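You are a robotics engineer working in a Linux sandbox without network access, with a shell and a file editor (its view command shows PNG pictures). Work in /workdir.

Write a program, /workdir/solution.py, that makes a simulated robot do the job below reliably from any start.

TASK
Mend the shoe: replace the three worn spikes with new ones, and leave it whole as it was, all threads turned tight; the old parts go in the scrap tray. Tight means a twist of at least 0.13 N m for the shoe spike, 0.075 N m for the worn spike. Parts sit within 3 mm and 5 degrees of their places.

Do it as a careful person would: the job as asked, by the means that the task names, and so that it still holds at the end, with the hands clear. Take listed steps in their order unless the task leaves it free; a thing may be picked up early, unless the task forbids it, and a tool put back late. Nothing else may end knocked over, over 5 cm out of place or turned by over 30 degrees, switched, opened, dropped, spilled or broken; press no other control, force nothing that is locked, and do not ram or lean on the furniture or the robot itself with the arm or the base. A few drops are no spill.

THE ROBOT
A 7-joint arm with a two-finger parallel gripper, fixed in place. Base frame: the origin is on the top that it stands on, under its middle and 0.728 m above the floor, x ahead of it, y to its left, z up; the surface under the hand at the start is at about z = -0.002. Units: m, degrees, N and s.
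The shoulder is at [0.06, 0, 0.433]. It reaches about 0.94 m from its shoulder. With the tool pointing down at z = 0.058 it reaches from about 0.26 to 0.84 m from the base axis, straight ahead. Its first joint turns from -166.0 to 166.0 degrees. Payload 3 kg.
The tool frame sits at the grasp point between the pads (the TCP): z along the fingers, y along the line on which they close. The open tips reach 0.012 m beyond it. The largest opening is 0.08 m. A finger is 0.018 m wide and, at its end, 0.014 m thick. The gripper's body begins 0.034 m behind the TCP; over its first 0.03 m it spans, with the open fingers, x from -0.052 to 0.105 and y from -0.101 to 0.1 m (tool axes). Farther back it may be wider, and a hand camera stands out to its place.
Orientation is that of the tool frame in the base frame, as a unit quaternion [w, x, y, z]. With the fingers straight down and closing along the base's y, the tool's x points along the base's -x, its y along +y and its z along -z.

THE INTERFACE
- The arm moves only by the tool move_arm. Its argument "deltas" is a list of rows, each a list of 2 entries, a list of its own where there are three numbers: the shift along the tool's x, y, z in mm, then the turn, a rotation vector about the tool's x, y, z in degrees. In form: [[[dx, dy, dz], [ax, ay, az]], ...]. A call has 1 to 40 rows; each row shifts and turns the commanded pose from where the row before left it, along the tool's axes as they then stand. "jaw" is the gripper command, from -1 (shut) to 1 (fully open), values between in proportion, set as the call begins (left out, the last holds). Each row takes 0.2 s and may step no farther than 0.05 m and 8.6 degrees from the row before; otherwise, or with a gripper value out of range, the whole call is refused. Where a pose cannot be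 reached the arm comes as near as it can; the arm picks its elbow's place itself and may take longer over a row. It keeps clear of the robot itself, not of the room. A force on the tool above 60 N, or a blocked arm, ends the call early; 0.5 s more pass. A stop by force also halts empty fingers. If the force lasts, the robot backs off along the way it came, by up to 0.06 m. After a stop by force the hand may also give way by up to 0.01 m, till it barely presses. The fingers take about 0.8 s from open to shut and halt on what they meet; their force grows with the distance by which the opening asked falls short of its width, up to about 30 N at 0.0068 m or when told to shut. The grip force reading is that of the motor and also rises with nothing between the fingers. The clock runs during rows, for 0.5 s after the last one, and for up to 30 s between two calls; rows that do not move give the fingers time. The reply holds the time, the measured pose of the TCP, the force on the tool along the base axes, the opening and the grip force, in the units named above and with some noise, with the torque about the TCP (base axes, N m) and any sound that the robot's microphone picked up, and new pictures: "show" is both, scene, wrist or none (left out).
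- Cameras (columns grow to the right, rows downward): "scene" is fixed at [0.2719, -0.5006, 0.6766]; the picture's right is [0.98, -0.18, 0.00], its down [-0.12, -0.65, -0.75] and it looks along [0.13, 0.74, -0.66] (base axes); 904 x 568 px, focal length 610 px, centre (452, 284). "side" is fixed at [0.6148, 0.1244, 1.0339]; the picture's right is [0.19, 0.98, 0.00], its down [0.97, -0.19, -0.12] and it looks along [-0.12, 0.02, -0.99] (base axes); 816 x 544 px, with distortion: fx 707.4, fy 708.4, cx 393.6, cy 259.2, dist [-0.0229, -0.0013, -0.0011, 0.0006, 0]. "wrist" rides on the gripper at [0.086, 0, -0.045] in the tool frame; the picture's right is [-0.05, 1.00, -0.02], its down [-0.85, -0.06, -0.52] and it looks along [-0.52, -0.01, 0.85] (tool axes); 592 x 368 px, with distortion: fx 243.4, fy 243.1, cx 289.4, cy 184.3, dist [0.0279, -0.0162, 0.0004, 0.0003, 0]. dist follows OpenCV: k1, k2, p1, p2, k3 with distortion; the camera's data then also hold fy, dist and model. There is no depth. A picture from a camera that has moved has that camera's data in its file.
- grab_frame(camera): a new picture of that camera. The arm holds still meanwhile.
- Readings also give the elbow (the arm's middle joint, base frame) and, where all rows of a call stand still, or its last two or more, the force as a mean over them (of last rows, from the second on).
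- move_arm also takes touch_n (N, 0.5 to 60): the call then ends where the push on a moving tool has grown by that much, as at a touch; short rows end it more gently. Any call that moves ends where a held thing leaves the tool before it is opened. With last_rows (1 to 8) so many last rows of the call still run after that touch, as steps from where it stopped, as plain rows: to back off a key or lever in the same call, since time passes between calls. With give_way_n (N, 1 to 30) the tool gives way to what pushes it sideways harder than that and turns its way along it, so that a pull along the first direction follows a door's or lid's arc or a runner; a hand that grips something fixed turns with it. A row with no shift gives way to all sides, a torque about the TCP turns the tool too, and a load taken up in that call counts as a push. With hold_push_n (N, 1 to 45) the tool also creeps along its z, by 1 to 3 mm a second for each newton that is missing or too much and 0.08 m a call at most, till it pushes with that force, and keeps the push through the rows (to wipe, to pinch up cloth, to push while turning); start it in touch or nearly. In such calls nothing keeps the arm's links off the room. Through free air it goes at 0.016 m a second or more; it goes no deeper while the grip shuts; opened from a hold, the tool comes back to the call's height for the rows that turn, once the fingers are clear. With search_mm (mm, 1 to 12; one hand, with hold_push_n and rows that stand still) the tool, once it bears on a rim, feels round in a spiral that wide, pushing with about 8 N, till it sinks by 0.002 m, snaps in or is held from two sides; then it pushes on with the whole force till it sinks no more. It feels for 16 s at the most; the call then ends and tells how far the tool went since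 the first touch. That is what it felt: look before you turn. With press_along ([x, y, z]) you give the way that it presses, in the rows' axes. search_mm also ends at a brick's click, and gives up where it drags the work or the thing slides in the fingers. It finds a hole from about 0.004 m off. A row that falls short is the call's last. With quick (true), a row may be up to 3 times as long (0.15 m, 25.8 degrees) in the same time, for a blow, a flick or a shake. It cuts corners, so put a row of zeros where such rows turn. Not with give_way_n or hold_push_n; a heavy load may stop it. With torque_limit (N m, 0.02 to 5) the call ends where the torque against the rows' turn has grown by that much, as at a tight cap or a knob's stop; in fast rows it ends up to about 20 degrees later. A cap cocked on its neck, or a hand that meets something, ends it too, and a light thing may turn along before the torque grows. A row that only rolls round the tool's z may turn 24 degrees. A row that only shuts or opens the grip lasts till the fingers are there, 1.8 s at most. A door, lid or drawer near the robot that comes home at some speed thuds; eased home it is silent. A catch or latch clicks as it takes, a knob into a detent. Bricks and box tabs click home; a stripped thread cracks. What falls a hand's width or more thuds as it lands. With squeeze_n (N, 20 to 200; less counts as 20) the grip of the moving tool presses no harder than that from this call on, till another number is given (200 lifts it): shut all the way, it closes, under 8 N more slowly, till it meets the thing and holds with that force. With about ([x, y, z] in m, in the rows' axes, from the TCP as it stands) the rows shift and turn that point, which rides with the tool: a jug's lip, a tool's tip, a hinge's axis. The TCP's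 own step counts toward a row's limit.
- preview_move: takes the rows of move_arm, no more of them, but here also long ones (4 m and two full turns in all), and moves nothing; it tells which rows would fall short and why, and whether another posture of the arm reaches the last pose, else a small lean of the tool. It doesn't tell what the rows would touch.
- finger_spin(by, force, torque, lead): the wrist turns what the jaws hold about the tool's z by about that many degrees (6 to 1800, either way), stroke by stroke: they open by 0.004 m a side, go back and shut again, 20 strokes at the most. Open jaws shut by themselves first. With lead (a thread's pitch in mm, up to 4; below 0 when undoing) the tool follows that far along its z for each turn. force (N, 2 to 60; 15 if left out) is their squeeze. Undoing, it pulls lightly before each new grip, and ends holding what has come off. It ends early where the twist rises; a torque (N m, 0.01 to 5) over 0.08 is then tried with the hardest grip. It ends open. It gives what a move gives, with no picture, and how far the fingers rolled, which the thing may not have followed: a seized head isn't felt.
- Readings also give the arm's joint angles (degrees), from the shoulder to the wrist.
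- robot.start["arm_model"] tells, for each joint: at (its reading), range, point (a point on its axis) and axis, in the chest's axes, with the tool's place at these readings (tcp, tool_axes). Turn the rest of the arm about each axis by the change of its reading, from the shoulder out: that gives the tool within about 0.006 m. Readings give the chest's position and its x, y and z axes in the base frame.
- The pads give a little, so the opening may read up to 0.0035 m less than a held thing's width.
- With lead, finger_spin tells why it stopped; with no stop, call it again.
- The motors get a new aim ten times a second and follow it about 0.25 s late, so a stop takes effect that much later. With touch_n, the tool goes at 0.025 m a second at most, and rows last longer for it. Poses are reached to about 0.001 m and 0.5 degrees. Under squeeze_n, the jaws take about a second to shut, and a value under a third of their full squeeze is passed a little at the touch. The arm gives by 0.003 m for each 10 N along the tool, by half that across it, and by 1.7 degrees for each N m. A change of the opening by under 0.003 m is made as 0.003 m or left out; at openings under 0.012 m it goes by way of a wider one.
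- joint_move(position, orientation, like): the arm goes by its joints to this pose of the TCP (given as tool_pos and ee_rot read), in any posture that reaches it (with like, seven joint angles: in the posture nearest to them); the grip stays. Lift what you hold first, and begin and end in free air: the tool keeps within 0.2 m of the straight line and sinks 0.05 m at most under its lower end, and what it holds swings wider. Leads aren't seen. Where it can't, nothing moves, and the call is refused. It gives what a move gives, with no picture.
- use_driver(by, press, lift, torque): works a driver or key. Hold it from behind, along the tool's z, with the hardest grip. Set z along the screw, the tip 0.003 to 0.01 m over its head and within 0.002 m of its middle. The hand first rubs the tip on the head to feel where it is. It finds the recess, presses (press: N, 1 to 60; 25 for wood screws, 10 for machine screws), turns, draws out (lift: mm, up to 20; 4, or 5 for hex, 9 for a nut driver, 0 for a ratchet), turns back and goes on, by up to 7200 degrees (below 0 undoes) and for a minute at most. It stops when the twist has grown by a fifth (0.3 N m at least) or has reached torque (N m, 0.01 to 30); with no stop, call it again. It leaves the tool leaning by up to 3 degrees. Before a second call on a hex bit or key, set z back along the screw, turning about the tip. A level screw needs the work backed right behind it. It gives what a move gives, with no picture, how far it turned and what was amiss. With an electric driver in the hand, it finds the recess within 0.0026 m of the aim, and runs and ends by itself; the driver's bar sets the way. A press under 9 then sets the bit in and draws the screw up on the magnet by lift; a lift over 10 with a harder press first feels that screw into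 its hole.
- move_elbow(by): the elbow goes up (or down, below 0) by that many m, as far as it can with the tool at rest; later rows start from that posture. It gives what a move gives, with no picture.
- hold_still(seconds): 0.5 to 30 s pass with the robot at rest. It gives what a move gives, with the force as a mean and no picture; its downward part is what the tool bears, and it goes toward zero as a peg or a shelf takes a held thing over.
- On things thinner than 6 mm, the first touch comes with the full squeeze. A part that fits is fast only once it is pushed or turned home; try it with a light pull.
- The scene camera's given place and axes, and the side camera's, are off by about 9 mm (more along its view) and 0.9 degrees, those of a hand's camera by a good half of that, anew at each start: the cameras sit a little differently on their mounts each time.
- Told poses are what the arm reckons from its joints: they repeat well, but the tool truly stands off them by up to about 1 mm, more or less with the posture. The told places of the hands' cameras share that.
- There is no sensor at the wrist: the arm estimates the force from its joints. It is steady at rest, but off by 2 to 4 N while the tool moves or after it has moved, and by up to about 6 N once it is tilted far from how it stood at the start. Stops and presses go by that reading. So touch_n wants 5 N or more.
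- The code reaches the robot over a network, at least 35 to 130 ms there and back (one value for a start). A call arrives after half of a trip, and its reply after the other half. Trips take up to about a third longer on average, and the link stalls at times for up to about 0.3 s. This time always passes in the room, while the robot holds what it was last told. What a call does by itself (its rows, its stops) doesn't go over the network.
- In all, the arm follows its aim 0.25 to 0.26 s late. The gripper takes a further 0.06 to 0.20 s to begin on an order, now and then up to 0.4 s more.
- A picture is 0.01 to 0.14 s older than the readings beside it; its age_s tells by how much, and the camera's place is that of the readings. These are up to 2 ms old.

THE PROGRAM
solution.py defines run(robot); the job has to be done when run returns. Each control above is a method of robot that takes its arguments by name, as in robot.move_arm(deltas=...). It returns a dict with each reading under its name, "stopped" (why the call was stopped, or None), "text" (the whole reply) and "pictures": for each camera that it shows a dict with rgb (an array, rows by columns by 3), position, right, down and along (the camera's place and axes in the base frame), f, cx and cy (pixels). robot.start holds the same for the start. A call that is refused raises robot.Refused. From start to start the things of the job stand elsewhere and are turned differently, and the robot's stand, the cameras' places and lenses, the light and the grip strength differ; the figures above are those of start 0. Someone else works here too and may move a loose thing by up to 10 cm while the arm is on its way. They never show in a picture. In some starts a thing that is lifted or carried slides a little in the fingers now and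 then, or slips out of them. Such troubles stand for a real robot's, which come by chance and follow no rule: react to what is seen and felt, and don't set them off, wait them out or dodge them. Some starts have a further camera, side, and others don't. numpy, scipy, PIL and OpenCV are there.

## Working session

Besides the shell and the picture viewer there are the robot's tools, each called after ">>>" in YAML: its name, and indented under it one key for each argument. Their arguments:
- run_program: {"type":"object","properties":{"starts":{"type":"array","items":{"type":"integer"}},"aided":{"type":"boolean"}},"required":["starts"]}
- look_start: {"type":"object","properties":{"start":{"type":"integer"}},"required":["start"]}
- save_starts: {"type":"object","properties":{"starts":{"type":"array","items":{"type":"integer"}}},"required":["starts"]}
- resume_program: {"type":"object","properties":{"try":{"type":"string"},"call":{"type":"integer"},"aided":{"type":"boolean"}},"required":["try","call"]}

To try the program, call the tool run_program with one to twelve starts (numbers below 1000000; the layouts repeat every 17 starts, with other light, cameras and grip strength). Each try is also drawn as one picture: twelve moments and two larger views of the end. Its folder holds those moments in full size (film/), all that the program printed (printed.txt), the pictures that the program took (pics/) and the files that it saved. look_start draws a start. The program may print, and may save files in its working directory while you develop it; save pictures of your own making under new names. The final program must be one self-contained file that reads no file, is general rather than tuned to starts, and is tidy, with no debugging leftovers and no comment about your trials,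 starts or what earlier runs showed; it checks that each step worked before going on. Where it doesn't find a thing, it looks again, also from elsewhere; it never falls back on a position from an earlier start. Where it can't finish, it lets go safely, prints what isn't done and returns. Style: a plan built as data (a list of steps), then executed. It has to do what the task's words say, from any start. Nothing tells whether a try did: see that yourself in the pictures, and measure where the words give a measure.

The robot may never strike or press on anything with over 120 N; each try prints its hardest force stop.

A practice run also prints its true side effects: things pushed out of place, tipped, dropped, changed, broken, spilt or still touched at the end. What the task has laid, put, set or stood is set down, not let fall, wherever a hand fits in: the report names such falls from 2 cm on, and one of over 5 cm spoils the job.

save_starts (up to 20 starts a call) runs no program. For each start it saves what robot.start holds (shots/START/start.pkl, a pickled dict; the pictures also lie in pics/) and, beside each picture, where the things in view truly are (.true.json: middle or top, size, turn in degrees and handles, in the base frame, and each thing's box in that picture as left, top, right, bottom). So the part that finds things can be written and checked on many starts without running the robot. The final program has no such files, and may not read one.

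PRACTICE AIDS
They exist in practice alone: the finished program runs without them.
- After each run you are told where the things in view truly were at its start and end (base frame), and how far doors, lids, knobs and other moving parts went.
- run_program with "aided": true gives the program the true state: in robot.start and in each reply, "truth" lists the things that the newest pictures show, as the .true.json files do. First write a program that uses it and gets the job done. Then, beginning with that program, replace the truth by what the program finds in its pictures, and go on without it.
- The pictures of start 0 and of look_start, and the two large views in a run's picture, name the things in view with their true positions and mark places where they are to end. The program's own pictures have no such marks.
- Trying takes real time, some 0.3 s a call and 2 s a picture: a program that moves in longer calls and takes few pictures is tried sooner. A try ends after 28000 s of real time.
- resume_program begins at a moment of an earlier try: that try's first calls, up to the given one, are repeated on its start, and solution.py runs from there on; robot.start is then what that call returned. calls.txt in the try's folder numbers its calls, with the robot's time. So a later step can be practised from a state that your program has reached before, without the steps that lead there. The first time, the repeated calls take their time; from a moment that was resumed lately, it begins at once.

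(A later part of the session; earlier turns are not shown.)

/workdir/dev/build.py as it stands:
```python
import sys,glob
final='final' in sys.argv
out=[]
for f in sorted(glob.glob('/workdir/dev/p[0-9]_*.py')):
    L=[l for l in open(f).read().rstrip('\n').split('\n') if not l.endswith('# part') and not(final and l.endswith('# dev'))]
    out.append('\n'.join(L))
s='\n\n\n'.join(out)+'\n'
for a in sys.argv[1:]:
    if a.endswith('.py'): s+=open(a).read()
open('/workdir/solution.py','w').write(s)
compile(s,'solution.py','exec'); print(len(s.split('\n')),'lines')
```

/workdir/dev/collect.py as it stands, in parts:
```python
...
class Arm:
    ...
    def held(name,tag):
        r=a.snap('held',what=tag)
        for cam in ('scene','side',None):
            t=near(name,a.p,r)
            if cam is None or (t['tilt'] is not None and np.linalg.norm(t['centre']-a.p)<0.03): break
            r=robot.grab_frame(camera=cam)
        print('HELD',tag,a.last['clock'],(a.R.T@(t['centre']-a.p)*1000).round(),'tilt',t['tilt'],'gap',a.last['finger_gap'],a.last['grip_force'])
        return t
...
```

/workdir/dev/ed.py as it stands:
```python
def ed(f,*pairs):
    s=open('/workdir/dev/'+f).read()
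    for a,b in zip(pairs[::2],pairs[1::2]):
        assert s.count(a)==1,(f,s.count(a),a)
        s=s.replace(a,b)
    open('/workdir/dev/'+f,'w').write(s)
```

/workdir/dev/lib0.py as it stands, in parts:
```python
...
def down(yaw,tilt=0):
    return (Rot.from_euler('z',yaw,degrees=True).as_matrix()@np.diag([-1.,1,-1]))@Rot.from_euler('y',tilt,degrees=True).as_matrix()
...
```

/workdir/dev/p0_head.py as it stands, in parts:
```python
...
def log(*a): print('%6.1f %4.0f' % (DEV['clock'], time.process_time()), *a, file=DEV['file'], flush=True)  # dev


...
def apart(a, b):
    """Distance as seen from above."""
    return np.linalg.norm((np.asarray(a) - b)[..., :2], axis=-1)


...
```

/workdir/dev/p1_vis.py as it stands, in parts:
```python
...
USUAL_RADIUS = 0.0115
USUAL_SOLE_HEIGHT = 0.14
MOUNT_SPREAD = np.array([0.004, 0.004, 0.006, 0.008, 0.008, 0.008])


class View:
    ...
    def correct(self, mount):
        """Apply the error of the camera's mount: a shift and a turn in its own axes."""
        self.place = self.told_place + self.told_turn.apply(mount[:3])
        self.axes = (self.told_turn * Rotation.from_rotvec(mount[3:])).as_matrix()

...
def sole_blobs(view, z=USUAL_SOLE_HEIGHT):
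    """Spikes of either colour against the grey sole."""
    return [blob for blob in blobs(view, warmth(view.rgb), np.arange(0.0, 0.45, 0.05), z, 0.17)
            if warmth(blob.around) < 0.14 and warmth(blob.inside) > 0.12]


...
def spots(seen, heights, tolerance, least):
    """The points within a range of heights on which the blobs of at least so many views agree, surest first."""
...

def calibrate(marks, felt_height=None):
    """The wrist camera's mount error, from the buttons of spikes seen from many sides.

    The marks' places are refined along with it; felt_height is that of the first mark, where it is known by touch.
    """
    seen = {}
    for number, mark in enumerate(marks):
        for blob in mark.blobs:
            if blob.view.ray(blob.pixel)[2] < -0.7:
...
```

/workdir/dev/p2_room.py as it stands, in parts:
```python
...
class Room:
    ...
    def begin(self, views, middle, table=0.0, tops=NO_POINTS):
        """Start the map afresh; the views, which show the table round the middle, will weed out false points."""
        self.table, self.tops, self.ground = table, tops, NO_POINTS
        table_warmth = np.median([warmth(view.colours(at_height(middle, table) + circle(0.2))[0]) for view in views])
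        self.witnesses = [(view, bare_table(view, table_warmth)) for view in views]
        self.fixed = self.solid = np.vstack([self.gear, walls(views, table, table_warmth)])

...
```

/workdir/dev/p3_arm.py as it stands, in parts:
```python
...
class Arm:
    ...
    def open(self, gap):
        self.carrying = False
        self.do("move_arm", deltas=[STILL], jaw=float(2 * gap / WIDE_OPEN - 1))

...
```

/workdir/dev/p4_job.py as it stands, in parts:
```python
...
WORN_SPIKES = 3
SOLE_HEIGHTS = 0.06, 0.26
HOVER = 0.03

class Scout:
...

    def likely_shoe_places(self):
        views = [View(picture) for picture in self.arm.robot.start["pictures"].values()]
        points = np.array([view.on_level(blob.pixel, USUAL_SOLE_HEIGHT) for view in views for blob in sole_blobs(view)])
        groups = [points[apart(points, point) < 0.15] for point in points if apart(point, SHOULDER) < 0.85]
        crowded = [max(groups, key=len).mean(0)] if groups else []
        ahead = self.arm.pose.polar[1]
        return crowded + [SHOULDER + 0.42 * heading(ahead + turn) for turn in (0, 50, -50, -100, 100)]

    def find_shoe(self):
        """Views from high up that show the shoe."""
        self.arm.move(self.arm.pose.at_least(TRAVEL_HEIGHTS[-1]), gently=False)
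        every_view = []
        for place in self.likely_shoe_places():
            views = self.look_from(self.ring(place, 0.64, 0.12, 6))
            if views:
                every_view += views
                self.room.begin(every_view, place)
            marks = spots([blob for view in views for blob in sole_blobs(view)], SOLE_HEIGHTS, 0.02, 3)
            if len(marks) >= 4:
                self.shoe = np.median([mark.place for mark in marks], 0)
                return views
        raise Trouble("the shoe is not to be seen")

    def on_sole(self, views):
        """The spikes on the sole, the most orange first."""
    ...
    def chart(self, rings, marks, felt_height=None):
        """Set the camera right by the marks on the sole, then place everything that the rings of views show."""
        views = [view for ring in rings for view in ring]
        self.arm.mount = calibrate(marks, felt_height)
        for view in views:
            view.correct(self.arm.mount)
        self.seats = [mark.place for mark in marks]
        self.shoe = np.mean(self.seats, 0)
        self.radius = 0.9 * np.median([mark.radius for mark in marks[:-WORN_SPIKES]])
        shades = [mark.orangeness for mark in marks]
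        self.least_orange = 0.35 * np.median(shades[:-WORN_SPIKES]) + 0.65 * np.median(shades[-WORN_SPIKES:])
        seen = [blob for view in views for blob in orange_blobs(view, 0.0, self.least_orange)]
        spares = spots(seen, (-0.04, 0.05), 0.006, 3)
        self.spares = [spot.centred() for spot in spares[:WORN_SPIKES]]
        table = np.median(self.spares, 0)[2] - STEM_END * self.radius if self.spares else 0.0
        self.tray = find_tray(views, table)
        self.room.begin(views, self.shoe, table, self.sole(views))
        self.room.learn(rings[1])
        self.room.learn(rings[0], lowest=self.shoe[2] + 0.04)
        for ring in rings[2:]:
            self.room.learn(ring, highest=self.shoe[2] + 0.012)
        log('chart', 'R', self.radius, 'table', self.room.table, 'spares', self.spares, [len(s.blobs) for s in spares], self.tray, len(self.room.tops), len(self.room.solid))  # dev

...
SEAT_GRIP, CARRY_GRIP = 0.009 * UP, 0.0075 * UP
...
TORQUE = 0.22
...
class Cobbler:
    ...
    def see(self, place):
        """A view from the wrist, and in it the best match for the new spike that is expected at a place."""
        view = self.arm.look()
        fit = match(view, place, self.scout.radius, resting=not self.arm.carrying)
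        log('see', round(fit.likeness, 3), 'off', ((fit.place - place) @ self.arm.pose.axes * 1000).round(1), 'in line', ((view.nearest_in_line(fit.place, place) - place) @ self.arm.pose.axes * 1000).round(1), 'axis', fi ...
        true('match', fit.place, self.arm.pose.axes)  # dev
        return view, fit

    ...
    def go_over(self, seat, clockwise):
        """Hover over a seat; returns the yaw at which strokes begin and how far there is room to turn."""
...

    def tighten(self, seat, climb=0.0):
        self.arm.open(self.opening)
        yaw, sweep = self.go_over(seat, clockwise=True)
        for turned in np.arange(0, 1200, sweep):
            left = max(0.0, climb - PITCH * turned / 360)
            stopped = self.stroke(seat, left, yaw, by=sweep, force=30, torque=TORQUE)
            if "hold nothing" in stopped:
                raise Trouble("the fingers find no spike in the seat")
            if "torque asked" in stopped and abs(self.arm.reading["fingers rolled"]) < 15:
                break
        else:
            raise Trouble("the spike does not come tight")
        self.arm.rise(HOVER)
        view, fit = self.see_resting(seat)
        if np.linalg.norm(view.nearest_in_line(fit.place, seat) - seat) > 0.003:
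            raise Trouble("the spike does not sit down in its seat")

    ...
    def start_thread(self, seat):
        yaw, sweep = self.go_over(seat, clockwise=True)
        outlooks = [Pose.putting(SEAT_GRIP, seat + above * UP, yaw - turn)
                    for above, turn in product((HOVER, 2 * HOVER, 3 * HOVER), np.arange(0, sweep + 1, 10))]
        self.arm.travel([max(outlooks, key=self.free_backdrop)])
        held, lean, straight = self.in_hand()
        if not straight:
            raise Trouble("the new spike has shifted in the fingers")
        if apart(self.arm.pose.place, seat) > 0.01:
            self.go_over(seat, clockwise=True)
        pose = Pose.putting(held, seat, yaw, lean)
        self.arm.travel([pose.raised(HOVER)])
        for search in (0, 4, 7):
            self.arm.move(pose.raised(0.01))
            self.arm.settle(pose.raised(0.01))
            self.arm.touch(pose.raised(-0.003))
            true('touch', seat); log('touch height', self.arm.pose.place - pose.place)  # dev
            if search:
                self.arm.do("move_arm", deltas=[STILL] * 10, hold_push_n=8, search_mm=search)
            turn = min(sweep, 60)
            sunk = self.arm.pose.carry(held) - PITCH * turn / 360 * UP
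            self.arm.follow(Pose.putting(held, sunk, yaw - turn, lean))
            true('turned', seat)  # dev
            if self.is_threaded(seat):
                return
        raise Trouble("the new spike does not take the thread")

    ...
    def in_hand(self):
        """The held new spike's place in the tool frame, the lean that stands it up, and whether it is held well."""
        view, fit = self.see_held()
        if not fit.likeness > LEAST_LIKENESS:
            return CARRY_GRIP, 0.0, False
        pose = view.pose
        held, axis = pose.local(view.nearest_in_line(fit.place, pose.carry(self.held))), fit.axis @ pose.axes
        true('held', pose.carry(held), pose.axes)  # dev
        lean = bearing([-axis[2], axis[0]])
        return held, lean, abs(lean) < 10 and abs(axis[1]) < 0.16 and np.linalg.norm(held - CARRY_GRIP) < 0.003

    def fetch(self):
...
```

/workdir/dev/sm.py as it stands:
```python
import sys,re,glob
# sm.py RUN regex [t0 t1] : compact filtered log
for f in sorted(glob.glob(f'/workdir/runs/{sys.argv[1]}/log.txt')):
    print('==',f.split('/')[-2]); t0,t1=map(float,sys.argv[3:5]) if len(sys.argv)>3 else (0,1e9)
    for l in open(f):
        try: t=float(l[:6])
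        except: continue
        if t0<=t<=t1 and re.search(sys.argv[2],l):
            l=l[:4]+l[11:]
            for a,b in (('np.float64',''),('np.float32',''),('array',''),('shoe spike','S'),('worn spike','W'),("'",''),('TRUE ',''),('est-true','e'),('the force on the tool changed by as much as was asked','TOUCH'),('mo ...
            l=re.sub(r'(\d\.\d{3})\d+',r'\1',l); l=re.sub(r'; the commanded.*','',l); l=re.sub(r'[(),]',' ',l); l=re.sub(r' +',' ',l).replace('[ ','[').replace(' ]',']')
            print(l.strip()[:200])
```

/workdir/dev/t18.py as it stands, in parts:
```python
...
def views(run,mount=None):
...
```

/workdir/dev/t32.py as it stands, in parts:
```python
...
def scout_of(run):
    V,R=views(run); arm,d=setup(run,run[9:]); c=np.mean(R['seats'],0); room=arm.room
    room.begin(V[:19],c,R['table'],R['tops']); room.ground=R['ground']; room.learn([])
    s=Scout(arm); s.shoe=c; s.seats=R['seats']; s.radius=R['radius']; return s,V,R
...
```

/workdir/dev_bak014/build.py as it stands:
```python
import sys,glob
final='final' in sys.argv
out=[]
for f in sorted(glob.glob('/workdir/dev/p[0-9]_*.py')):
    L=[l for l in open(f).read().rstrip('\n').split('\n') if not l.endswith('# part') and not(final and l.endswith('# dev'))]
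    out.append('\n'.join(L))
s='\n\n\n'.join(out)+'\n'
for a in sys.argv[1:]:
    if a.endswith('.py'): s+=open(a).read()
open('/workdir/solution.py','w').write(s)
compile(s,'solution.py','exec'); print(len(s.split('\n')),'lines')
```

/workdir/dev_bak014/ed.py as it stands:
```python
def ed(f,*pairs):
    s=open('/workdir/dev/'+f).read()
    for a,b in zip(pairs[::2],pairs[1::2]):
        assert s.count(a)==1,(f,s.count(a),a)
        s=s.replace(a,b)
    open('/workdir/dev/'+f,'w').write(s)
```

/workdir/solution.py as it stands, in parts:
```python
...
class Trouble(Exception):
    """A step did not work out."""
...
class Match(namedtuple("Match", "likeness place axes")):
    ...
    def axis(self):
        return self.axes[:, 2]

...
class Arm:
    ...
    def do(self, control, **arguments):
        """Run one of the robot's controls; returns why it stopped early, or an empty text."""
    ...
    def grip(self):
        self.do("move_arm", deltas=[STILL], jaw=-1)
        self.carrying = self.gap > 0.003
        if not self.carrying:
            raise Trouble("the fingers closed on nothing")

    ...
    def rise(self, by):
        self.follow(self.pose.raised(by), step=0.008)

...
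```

```bash
cd /workdir/dev; cat > t50.py <<'EOF'
import glob,re,sys,numpy as np
rows=[]
arr=lambda s:np.array(s.split(),float)
for g in sys.argv[1:]:
  for f in sorted(glob.glob(f'../runs/{g}/log.txt')):
    for l in open(f):
        m=re.search(r'move_arm \{.*?\} \[.*?\] \[(.*?)\]',l)
        if m: tl=arr(m.group(1))
        m=re.search(r'picture (\d+)',l)
        if m: pic=int(m.group(1))
        m=re.search(r' see ([\d.]+) off \[(.*?)\] in line \[(.*?)\] axis \[(.*?)\]',l)
        if m: see=float(m.group(1)),arr(m.group(2)),arr(m.group(3)),arr(m.group(4))
        m=re.search(r'TRUE held.*?\[(.*?)\] est-true \[(.*?)\] tilt (\d+)',l)
        if m and abs(tl[1])<2:
            d=see[1]-see[2]; est=np.degrees(np.arccos(-see[3][2]))
            rows.append((f.split('/')[-2],pic,see[0],round(np.linalg.norm(d)*np.sign(d[2]),1),round(est,1),int(m.group(3)),arr(m.group(1).replace(',',' '))[2]>0.1,np.linalg.norm(arr(m.group(2))[:2]).round(1)))
print(len(rows))
for hi in (False,True):
    R=[r for r in rows if r[6]==hi and r[5]<8]
    e=np.array([r[4]-r[5] for r in R]); d=np.array([r[3] for r in R]); L=np.array([r[2] for r in R])
    print('over seat' if hi else 'over table',len(R),'err pct',np.percentile(e,[5,50,90,97,100]).round(1),'depth',np.percentile(d,[0,5,50,95,100]).round(1),'like',np.percentile(L,[0,5,50]))
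for r in rows:
    if abs(r[4]-r[5])>4.5 or abs(r[3])>3: print(*r)
print([ (r[4],r[5]) for r in rows if r[6] and r[5]>4])
EOF
python t50.py '028_*' '030_*' '031_*' | sed 's/np.float64//g'
```

```text
171
over table 75 err pct [-0.2  1.   4.1  5.7  7.2] depth [-3.2 -1.2  0.4  3.2  5.1] like [0.916  0.9525 0.978 ]
over seat 94 err pct [-2.3  1.1  7.9 16.3 47.9] depth [-3.6 -1.   1.4  4.1  5.1] like [0.854   0.92665 0.971  ]
028_start2014 54 0.983 -0.6 6.0 0 False 0.6
028_start2014 55 0.979 0.8 5.6 0 True 1.3
028_start2039 113 0.894 0.4 41.3 1 True 1.3
028_start2039 114 0.893 0.9 39.9 1 True 1.2
028_start2039 124 0.854 -3.6 50.9 3 True 0.7
028_start2049 39 0.949 -3.2 1.1 1 False 3.2
030_start2039 39 0.968 4.0 3.0 0 True 1.3
030_start3006 63 0.979 3.7 1.8 1 False 0.4
030_start3006 92 0.958 5.1 8.2 1 False 0.5
030_start3007 34 0.976 1.8 4.7 0 False 0.7
030_start3015 39 0.979 3.3 1.4 0 True 0.5
030_start3016 38 0.977 3.1 4.1 0 False 0.8
030_start4001 38 0.986 4.0 3.8 0 False 0.8
030_start4001 55 0.976 4.4 2.4 0 True 0.6
030_start4001 80 0.973 4.2 3.1 5 True 0.5
031_start2039 39 0.965 5.1 4.1 0 True 1.4
031_start4000 57 0.968 3.3 5.4 0 True 0.9
031_start4000 74 0.97 4.8 0.8 5 True 1.7
031_start4002 70 0.986 3.5 6.0 0 False 0.5
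031_start4003 54 0.935 1.1 4.8 0 True 0.3
031_start4010 35 0.975 3.4 1.8 0 True 0.7
031_start4011 99 0.964 3.8 10.1 1 True 0.7
031_start4011 100 0.964 4.0 9.9 1 True 0.7
031_start4011 101 0.964 4.1 10.3 0 True 0.4
031_start4011 102 0.963 3.7 10.0 0 True 0.4
031_start4011 103 0.964 4.2 10.2 1 True 0.9
031_start4011 104 0.963 4.1 10.1 1 True 1.0
031_start4011 113 0.961 4.0 9.3 0 True 0.2
[((5.1), 5), ((3.7), 5), ((2.7), 5), ((3.2), 5), ((6.7), 9), ((1.1), 5), ((3.1), 5), ((3.3), 5), ((3.1), 5), ((3.5), 5), ((4.6), 5), ((5.0), 5), ((9.2), 10), ((2.7), 5), ((0.8), 5), ((2.7), 5), ((2.1), 5), ((4.1), 5), ((3.1), 5)]
```

```bash
cd /workdir/dev; cat > /tmp/e.py <<'EOF'
from ed import ed
ed('p4_job.py',
'''        yaw, sweep = self.go_over(seat, clockwise=True)
        for turned in np.arange(0, 1200, sweep):
''','''        yaw, sweep = self.go_over(seat, clockwise=True)
        was_tight = False
        for turned in np.arange(0, 1200, sweep):
''',
'''            if "torque asked" in stopped and abs(self.arm.reading["fingers rolled"]) < 15:
                break
        else:
            raise Trouble("the spike does not come tight")
        self.arm.rise(HOVER)
''','''            if "torque asked" in stopped and was_tight:
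                break
            was_tight = "torque asked" in stopped
        else:
            raise Trouble("the spike does not come tight")
        self.snug_up()
        self.arm.rise(HOVER)
''',
'''    def tighten(self, seat, climb=0.0):
''','''    def snug_up(self):
        """A stroke eases the spike back by a few degrees as it ends; a plain roll leaves it against its stop."""
        self.arm.grip()
        self.arm.do("move_arm", deltas=[[[0, 0, 0], [0, 0, 2]]] * 6, torque_limit=1.5 * TORQUE)
        self.arm.open(self.opening)

    def tighten(self, seat, climb=0.0):
        """Turn a spike until two strokes in a row meet the full twist, and see that it sits down."""
''',
'''        held, lean, straight = self.in_hand()
        if not straight:
''','''        held, lean, misfit = self.in_hand()
        if misfit > 1.3:
''',
'''the lean that stands it up, and whether it is held well."""''','''the lean that stands it up, and its misfit (under 1: good)."""''',
'''            return CARRY_GRIP, 0.0, False
''','''            return CARRY_GRIP, 0.0, np.inf
''',
'''        return held, lean, abs(lean) < 10 and abs(axis[1]) < 0.16 and np.linalg.norm(held - CARRY_GRIP) < 0.003
''','''        return held, lean, max(abs(lean) / 10, abs(axis[1]) / 0.16, np.linalg.norm(held - CARRY_GRIP) / 0.003)
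''',
'''            held, lean, straight = self.in_hand()
            if straight:
''','''            held, lean, misfit = self.in_hand()
            if misfit < 1:
''')
EOF
PYTHONPATH=.:$PYTHONPATH python /tmp/e.py; python build.py final; awk 'length>120' ../solution.py; python sm.py 031_start4002 'on_sole|STEP|picture|joint_move' 0 60 | cut -c1-150 | head -40
```

```text
1613 lines
== 031_start4002
0 STEP look the work over
10 . picture 0
13 . picture 1
16 . picture 2
19 . picture 3
22 . picture 4
25 . picture 5
30 . picture 6
33 . picture 7
35 . picture 8
38 . picture 9
41 . picture 10
43 . picture 11
46 . picture 12
49 . picture 13
49 on_sole [10 0.19 0.01]
49 STEP look the work over
```

```bash
cd /workdir/dev; grep calibrate ../runs/031_*/log.txt | awk 'NR%2==0' | cut -c9-130; cat t28.py | head -20; cat > t51.py <<'EOF'
from t32 import *
from p4_job import *
import sys
V,R=views('031_start4002'); seats=np.array(R['seats']); print(seats.round(3))
for v in V: v.correct(np.zeros(6))
for a,b,z,tol,n in ((0,6,0.14,0.02,3),(0,14,0.145,0.016,5),(14,20,0.14,0.02,3),(14,28,0.145,0.016,5),(0,14,0.145,0.022,5)):
    B=[blob for view in V[a:b] for blob in sole_blobs(view,z)]
    print(a,b,len(B),[len(sole_blobs(v,z)) for v in V[a:b]])
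    for m in spots(B,SOLE_HEIGHTS,tol,n): print('  ',m.place.round(3),len(m.blobs),round(m.orangeness,2),round(apart(seats,m.place).min(),3))
print([v.place.round(2) for v in V[:14]])
EOF
PYTHONPATH=.:$PYTHONPATH python t51.py
```

```text
031_start2039/log.txt: 103.6   34 calibrate 7 [ 6.5301 -0.2752  1.8789  3.3024  2.7016 -7.1435] px 0.09070307006471019
031_start4000/log.txt: 110.6   40 calibrate 7 [ 1.7977 -4.0565  0.2549 -2.7669 -2.0356 -1.823 ] px 0.08828374776315921
031_start4002/log.txt: 163.6   52 calibrate 7 [ 2.6612 -3.3389 -5.1621  1.6665 20.7748 -4.8661] px 0.0697910253900115
031_start4003/log.txt: 106.8   37 calibrate 7 [-0.49    2.0909 -6.8518  3.2126  0.1119 -2.5407] px 0.0786053212709763
031_start4006/log.txt: 113.0   40 calibrate 7 [ 1.3213  1.6473 13.1822  5.4179 10.804   0.3528] px 0.07005370796316054
031_start4007/log.txt: 110.8   33 calibrate 7 [-0.4051  0.6334 18.4015  1.9094 -1.3108  4.6933] px 0.06910270665183077
031_start4009/log.txt: 116.4   39 calibrate 7 [ 0.8778 -1.8457 -3.8308 -4.1116 -3.6057 -4.6249] px 0.08151580221582984
031_start4010/log.txt: 113.0   38 calibrate 7 [ 2.1445  4.7454  2.5618 -3.0264 -0.9123  6.4234] px 0.11332674367754422
031_start4011/log.txt: 119.3   44 calibrate 7 [ 1.4192 -0.4645  3.0575 -5.4408  1.8966  2.2475] px 0.06987306238312231
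031_start4013/log.txt: 110.4   34 calibrate 7 [ 0.8719 -1.5051  6.245  13.5139  0.107   8.6575] px 0.0842687377698019
031_start4014/log.txt: 117.3   46 calibrate 7 [ 1.2252 -0.4972  1.259   8.1103 13.2599 -5.1013] px 0.08143247514703963
031_start4015/log.txt: 117.1   43 calibrate 7 [ 4.7961 -1.503  -1.5876  3.4757  6.0129 -4.6713] px 0.07275305448676288
from t18 import *
import sys,os
RUNS=['013_start0','017_start1','014_start2','017_start3','013_start4','013_start5','014_start6','014_start7','014_start8','017_start9','014_start10','017_start11','017_start12','014_start13','014_start14','017_start15']
def get(run):
    V,R=views(run); f=f'/tmp/rel_{run}.pkl'
    if not os.path.exists(f): pickle.dump([relief(V[:6]),relief(V[6:14])],open(f,'wb'))
    return V,R,pickle.load(open(f,'rb'))
if __name__=='__main__':
  ims=[]
  for run in RUNS:
    V,R,rel=get(run); c=np.mean(R['seats'],0); N=320; S=N/1.9
    H=np.array([[1/S,0,c[0]-N/2/S],[0,-1/S,c[1]+N/2/S],[0,0,1]])
    acc=np.zeros((N,N,3)); w=np.zeros((N,N))
    for v in V[:14]:
        W=lambda im:cv2.warpPerspective(im,v.from_level(R['table'])@H,(N,N),flags=cv2.INTER_LINEAR|cv2.WARP_INVERSE_MAP)
        u=W(v.usable); acc+=W(v.rgb)*u[...,None]; w+=u
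    im=(acc/np.maximum(w,1)[...,None]).astype(np.uint8)
    px=lambda p:np.column_stack([(p[:,0]-c[0])*S+N/2,N/2-(p[:,1]-c[1])*S]).astype(np.int32)
    def dots(P,col):
        q=px(P); q=q[np.all((q>=0)&(q<N),axis=1)]; im[q[:,1],q[:,0]]=col
[[0.246 0.323 0.146]
 [0.278 0.367 0.146]
 [0.24  0.548 0.146]
 [0.288 0.544 0.146]
 [0.28  0.418 0.145]
 [0.228 0.422 0.146]
 [0.221 0.371 0.145]]
0 6 45 [8, 7, 8, 8, 7, 7]
   [0.248 0.391 0.267] 6 0.08 0.033
   [0.283 0.371 0.163] 4 0.19 0.006
   [0.25  0.323 0.165] 4 0.18 0.004
   [0.281 0.424 0.161] 4 0.07 0.006
   [0.29  0.544 0.166] 4 0.19 0.002
   [0.24  0.537 0.162] 4 0.19 0.011
   [0.226 0.427 0.163] 4 0.08 0.005
   [0.221 0.369 0.165] 4 0.07 0.002
0 14 100 [8, 7, 8, 7, 7, 8, 7, 7, 6, 8, 7, 7, 6, 7]
   [0.254 0.368 0.212] 10 0.19 0.024
   [0.281 0.424 0.154] 9 0.08 0.006
   [0.23  0.428 0.154] 9 0.08 0.007
   [0.29  0.545 0.158] 9 0.19 0.002
   [0.279 0.375 0.153] 9 0.21 0.007
   [0.245 0.537 0.153] 8 0.2 0.012
   [0.25  0.319 0.155] 8 0.2 0.005
   [0.225 0.365 0.154] 7 0.08 0.008
   [0.224 0.399 0.192] 7 0.08 0.024
14 20 47 [8, 7, 8, 9, 7, 8]
   [0.248 0.391 0.267] 6 0.08 0.033
   [0.294 0.533 0.164] 4 0.2 0.012
   [0.245 0.537 0.166] 4 0.19 0.013
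   [0.279 0.375 0.161] 4 0.19 0.008
   [0.25  0.323 0.165] 4 0.19 0.004
   [0.281 0.424 0.162] 4 0.08 0.006
   [0.226 0.427 0.163] 4 0.07 0.005
   [0.221 0.369 0.163] 4 0.07 0.002
14 28 100 [8, 7, 8, 9, 7, 8, 7, 7, 5, 7, 7, 7, 6, 7]
   [0.235 0.425 0.154] 9 0.08 0.007
   [0.295 0.54  0.159] 9 0.2 0.008
   [0.279 0.375 0.153] 9 0.2 0.007
   [0.285 0.42  0.154] 9 0.08 0.005
   [0.247 0.367 0.212] 9 0.19 0.026
   [0.245 0.537 0.153] 8 0.2 0.013
   [0.25  0.319 0.156] 8 0.21 0.005
   [0.215 0.374 0.155] 7 0.08 0.007
   [0.265 0.349 0.201] 5 0.21 0.022
0 14 100 [8, 7, 8, 7, 7, 8, 7, 7, 6, 8, 7, 7, 6, 7]
   [0.223 0.373 0.154] 14 0.08 0.002
   [0.278 0.369 0.155] 14 0.21 0.001
   [0.229 0.422 0.154] 14 0.08 0.002
   [0.28  0.418 0.154] 14 0.08 0.0
   [0.246 0.326 0.154] 14 0.2 0.003
   [0.291 0.54  0.159] 12 0.2 0.005
   [0.241 0.542 0.155] 12 0.2 0.007
[array([0.15, 0.5 , 0.64]), array([0.14, 0.38, 0.64]), array([0.23, 0.31, 0.64]), array([0.34, 0.35, 0.64]), array([0.37, 0.46, 0.64]), array([0.29, 0.54, 0.64]), array([0.3 , 0.55, 0.5 ]), array([0.38, 0.48, 0.5 ]), array([0.4 , 0.38, 0.5 ]), array([0.34, 0.29, 0.5 ]), array([0.24, 0.26, 0.5 ]), array([0.15, 0.3 , 0.5 ]), array([0.1 , 0.39, 0.5 ]), array([0.13, 0.49, 0.5 ])]
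```

```bash
cd /workdir/dev; cat > /tmp/e.py <<'EOF'
from ed import ed
ed('p1_vis.py',
'''def calibrate(marks, felt_height=None):''','''def rough_mount(seen):
    """Of a few sideways turns of the wrist camera, the one with which the blobs on the sole agree best."""
    def agreement(mount):
        for view in {blob.view for blob in seen}:
            view.correct(mount)
        return sum(len(spot.blobs) ** 2 for spot in spots(seen, SOLE_HEIGHTS, 0.007, 3))

    return max((turn * np.eye(6)[4] for turn in sorted(np.linspace(-0.04, 0.04, 11), key=abs)), key=agreement)


def calibrate(marks, felt_height=None):''')
ed('p4_job.py',
'''            if views:
                every_view += views
                self.room.begin(every_view, place)
            marks = spots([blob for view in views for blob in sole_blobs(view)], SOLE_HEIGHTS, 0.02, 3)
''','''            seen = [blob for view in views for blob in sole_blobs(view)]
            every_view += views
            self.set_mount(rough_mount(seen), every_view)
            if views:
                self.room.begin(every_view, place)
            marks = spots(seen, SOLE_HEIGHTS, 0.016, 3)
''',
'''        self.arm.mount = calibrate(marks, felt_height)
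        for view in views:
            view.correct(self.arm.mount)
''','''        self.set_mount(calibrate(marks, felt_height), views)
''',
'''    def likely_shoe_places(self):''','''    def set_mount(self, mount, views):
        self.arm.mount = mount
        for view in views:
            view.correct(mount)

    def likely_shoe_places(self):''')
EOF
PYTHONPATH=.:$PYTHONPATH python /tmp/e.py; cat > t52.py <<'EOF'
from t32 import *
import p4_job, p1_vis
from p4_job import *
p4_job.log=p1_vis.log=lambda *a:None
import sys
cv2.setNumThreads(1)
rng=np.random.default_rng(1)
for run in [d.split('/')[-2] for g in sys.argv[1:] for d in sorted(glob.glob(f'../runs/{g}/room.pkl'))]:
    s,V,R=scout_of(run); seats=np.array(R['seats']); V=V[:14]
    for v in V: v.correct(R['mount']); v.p0,v.r0=v.place,Rotation.from_matrix(v.axes)
    out=[]
    for k in range(6):
        m=rng.choice([-1,1],6)*rng.uniform(0.5,1,6)*[.009,.009,.022,.024,.028,.024]*(k>0)
        for v in V: v.told_place=v.p0+v.r0.apply(m[:3]); v.told_turn=v.r0*Rotation.from_rotvec(m[3:]); v.correct(np.zeros(6))
        seen=[b for v in V[:6] for b in sole_blobs(v)]; t=time.time()
        s.set_mount(rough_mount(seen),V); t=time.time()-t
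        marks=spots(seen,SOLE_HEIGHTS,0.016,3); s.shoe=np.median([q.place for q in marks],0); n=len(marks)
        try:
            marks=s.on_sole(V); c=min(len(q.blobs) for q in marks); calibrate(marks); e=max(apart(seats,q.place).min() for q in marks)
            out.append(f'{n}/{len(marks)} v{c} e{1000*e:.0f} z{1000*(s.shoe[2]-seats[0,2]):.0f},{1000*(marks[0].place[2]-seats[0,2]):.0f}')
        except Exception as e: out.append(f'{n} FAIL')
    print(run[9:],' | '.join(out),flush=True)
EOF
PYTHONPATH=.:$PYTHONPATH python t52.py '031_*'
```

```text
Traceback (most recent call last):
  File "/workdir/dev/t52.py", line 16, in <module>
    s.set_mount(rough_mount(seen),V); t=time.time()-t
                ~~~~~~~~~~~^^^^^^
  File "/workdir/dev/p1_vis.py", line 248, in rough_mount
    return max((turn * np.eye(6)[4] for turn in sorted(np.linspace(-0.04, 0.04, 11), key=abs)), key=agreement)
  File "/workdir/dev/p1_vis.py", line 246, in agreement
    return sum(len(spot.blobs) ** 2 for spot in spots(seen, SOLE_HEIGHTS, 0.007, 3))
                                                            ^^^^^^^^^^^^
NameError: name 'SOLE_HEIGHTS' is not defined
```

```bash
cd /workdir/dev; cat > /tmp/e.py <<'EOF'
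from ed import ed
ed('p1_vis.py','USUAL_SOLE_HEIGHT = 0.14\n','USUAL_SOLE_HEIGHT = 0.14\nSOLE_HEIGHTS = 0.06, 0.26\n')
ed('p4_job.py','SOLE_HEIGHTS = 0.06, 0.26\n','')
EOF
PYTHONPATH=.:$PYTHONPATH python /tmp/e.py; PYTHONPATH=.:$PYTHONPATH python t52.py '031_*'
```

```text
2039 7/7 v14 e1 z-3,2 | 7/7 v14 e1 z-83,-12 | 8/7 v14 e2 z13,-19 | 8/7 v14 e2 z14,-15 | 7/7 v14 e1 z-84,-17 | 7/7 v14 e1 z-20,-10
4000 7/7 v13 e1 z-5,2 | 7/7 v13 e1 z-26,20 | 7/7 v12 e1 z61,-11 | 7/7 v13 e2 z-59,-14 | 7/7 v12 e1 z39,-7 | 7/7 v13 e1 z-12,-9
4002 7/7 v12 e1 z-4,1 | 7/7 v12 e0 z-76,13 | 7/7 v12 e1 z25,12 | 7/7 v12 e2 z-17,-5 | 7/7 v12 e1 z-27,15 | 7/7 v12 e2 z59,-7
4003 7/7 v12 e0 z-3,2 | 5 FAIL | 9/7 v11 e2 z65,-8 | 7/7 v12 e1 z-7,15 | 7/7 v12 e3 z17,12 | 4/7 v10 e2 z99,12
4006 7/7 v13 e1 z-3,1 | 7/7 v13 e0 z52,-8 | 7/7 v13 e2 z5,13 | 7/7 v13 e0 z61,18 | 7/7 v13 e0 z-59,-11 | 7/7 v13 e0 z65,13
4007 7/7 v11 e0 z-3,1 | 7/7 v11 e3 z9,-11 | 7/7 v11 e2 z-28,-14 | 7/7 v11 e2 z64,17 | 7/7 v11 e0 z64,17 | 7/7 v11 e2 z-10,13
4009 7/7 v9 e1 z-3,2 | 8/7 v9 e1 z24,14 | 7/7 v9 e1 z-1,-16 | 7/7 v9 e1 z-16,17 | 8/7 v9 e2 z56,-9 | 8/7 v9 e1 z51,-10
4010 7/7 v13 e1 z-4,-0 | 7/7 v14 e1 z77,-10 | 7/7 v14 e1 z77,21 | 7/7 v14 e1 z0,-20 | 7/7 v14 e1 z5,-13 | 7/7 v14 e2 z57,17
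4011 7/7 v12 e1 z-3,1 | 7/7 v12 e1 z-27,-10 | 7/7 v12 e1 z-78,12 | 6/7 v12 e1 z-90,-16 | 7/7 v12 e2 z-22,-13 | 7/7 v12 e1 z-3,9
4013 7/7 v14 e0 z-3,2 | 7/7 v14 e2 z1,-8 | 7/7 v14 e3 z3,-11 | 7/7 v14 e1 z-80,-13 | 7/7 v14 e1 z6,12 | 7/7 v14 e1 z-12,22
4014 7/7 v13 e0 z-4,1 | 4 FAIL | 7/7 v13 e1 z20,14 | 7/7 v13 e0 z67,-8 | 7/7 v13 e1 z72,16 | 7/7 v13 e0 z-18,-15
4015 7/7 v12 e1 z-4,4 | 7/7 v12 e2 z45,-8 | 7/7 v12 e2 z-3,16 | 7/7 v12 e3 z10,11 | 7/7 v12 e0 z-71,-13 | 7/7 v12 e1 z-13,21
```

```bash
cd /workdir/dev; sed -i 's/^SOLE_HEIGHTS = 0.06, 0.26/SOLE_HEIGHTS = 0.03, 0.26/' p1_vis.py; PYTHONPATH=.:$PYTHONPATH python t52.py '031_*' '030_*' | grep -v '^[0-9]* \([0-9]*/7 [^|]*|* *\)*$'; python build.py
```

```text
Still running in the background as job /tmp/bash_jobs.1000/71a520ae0984 (pid 10641).
```

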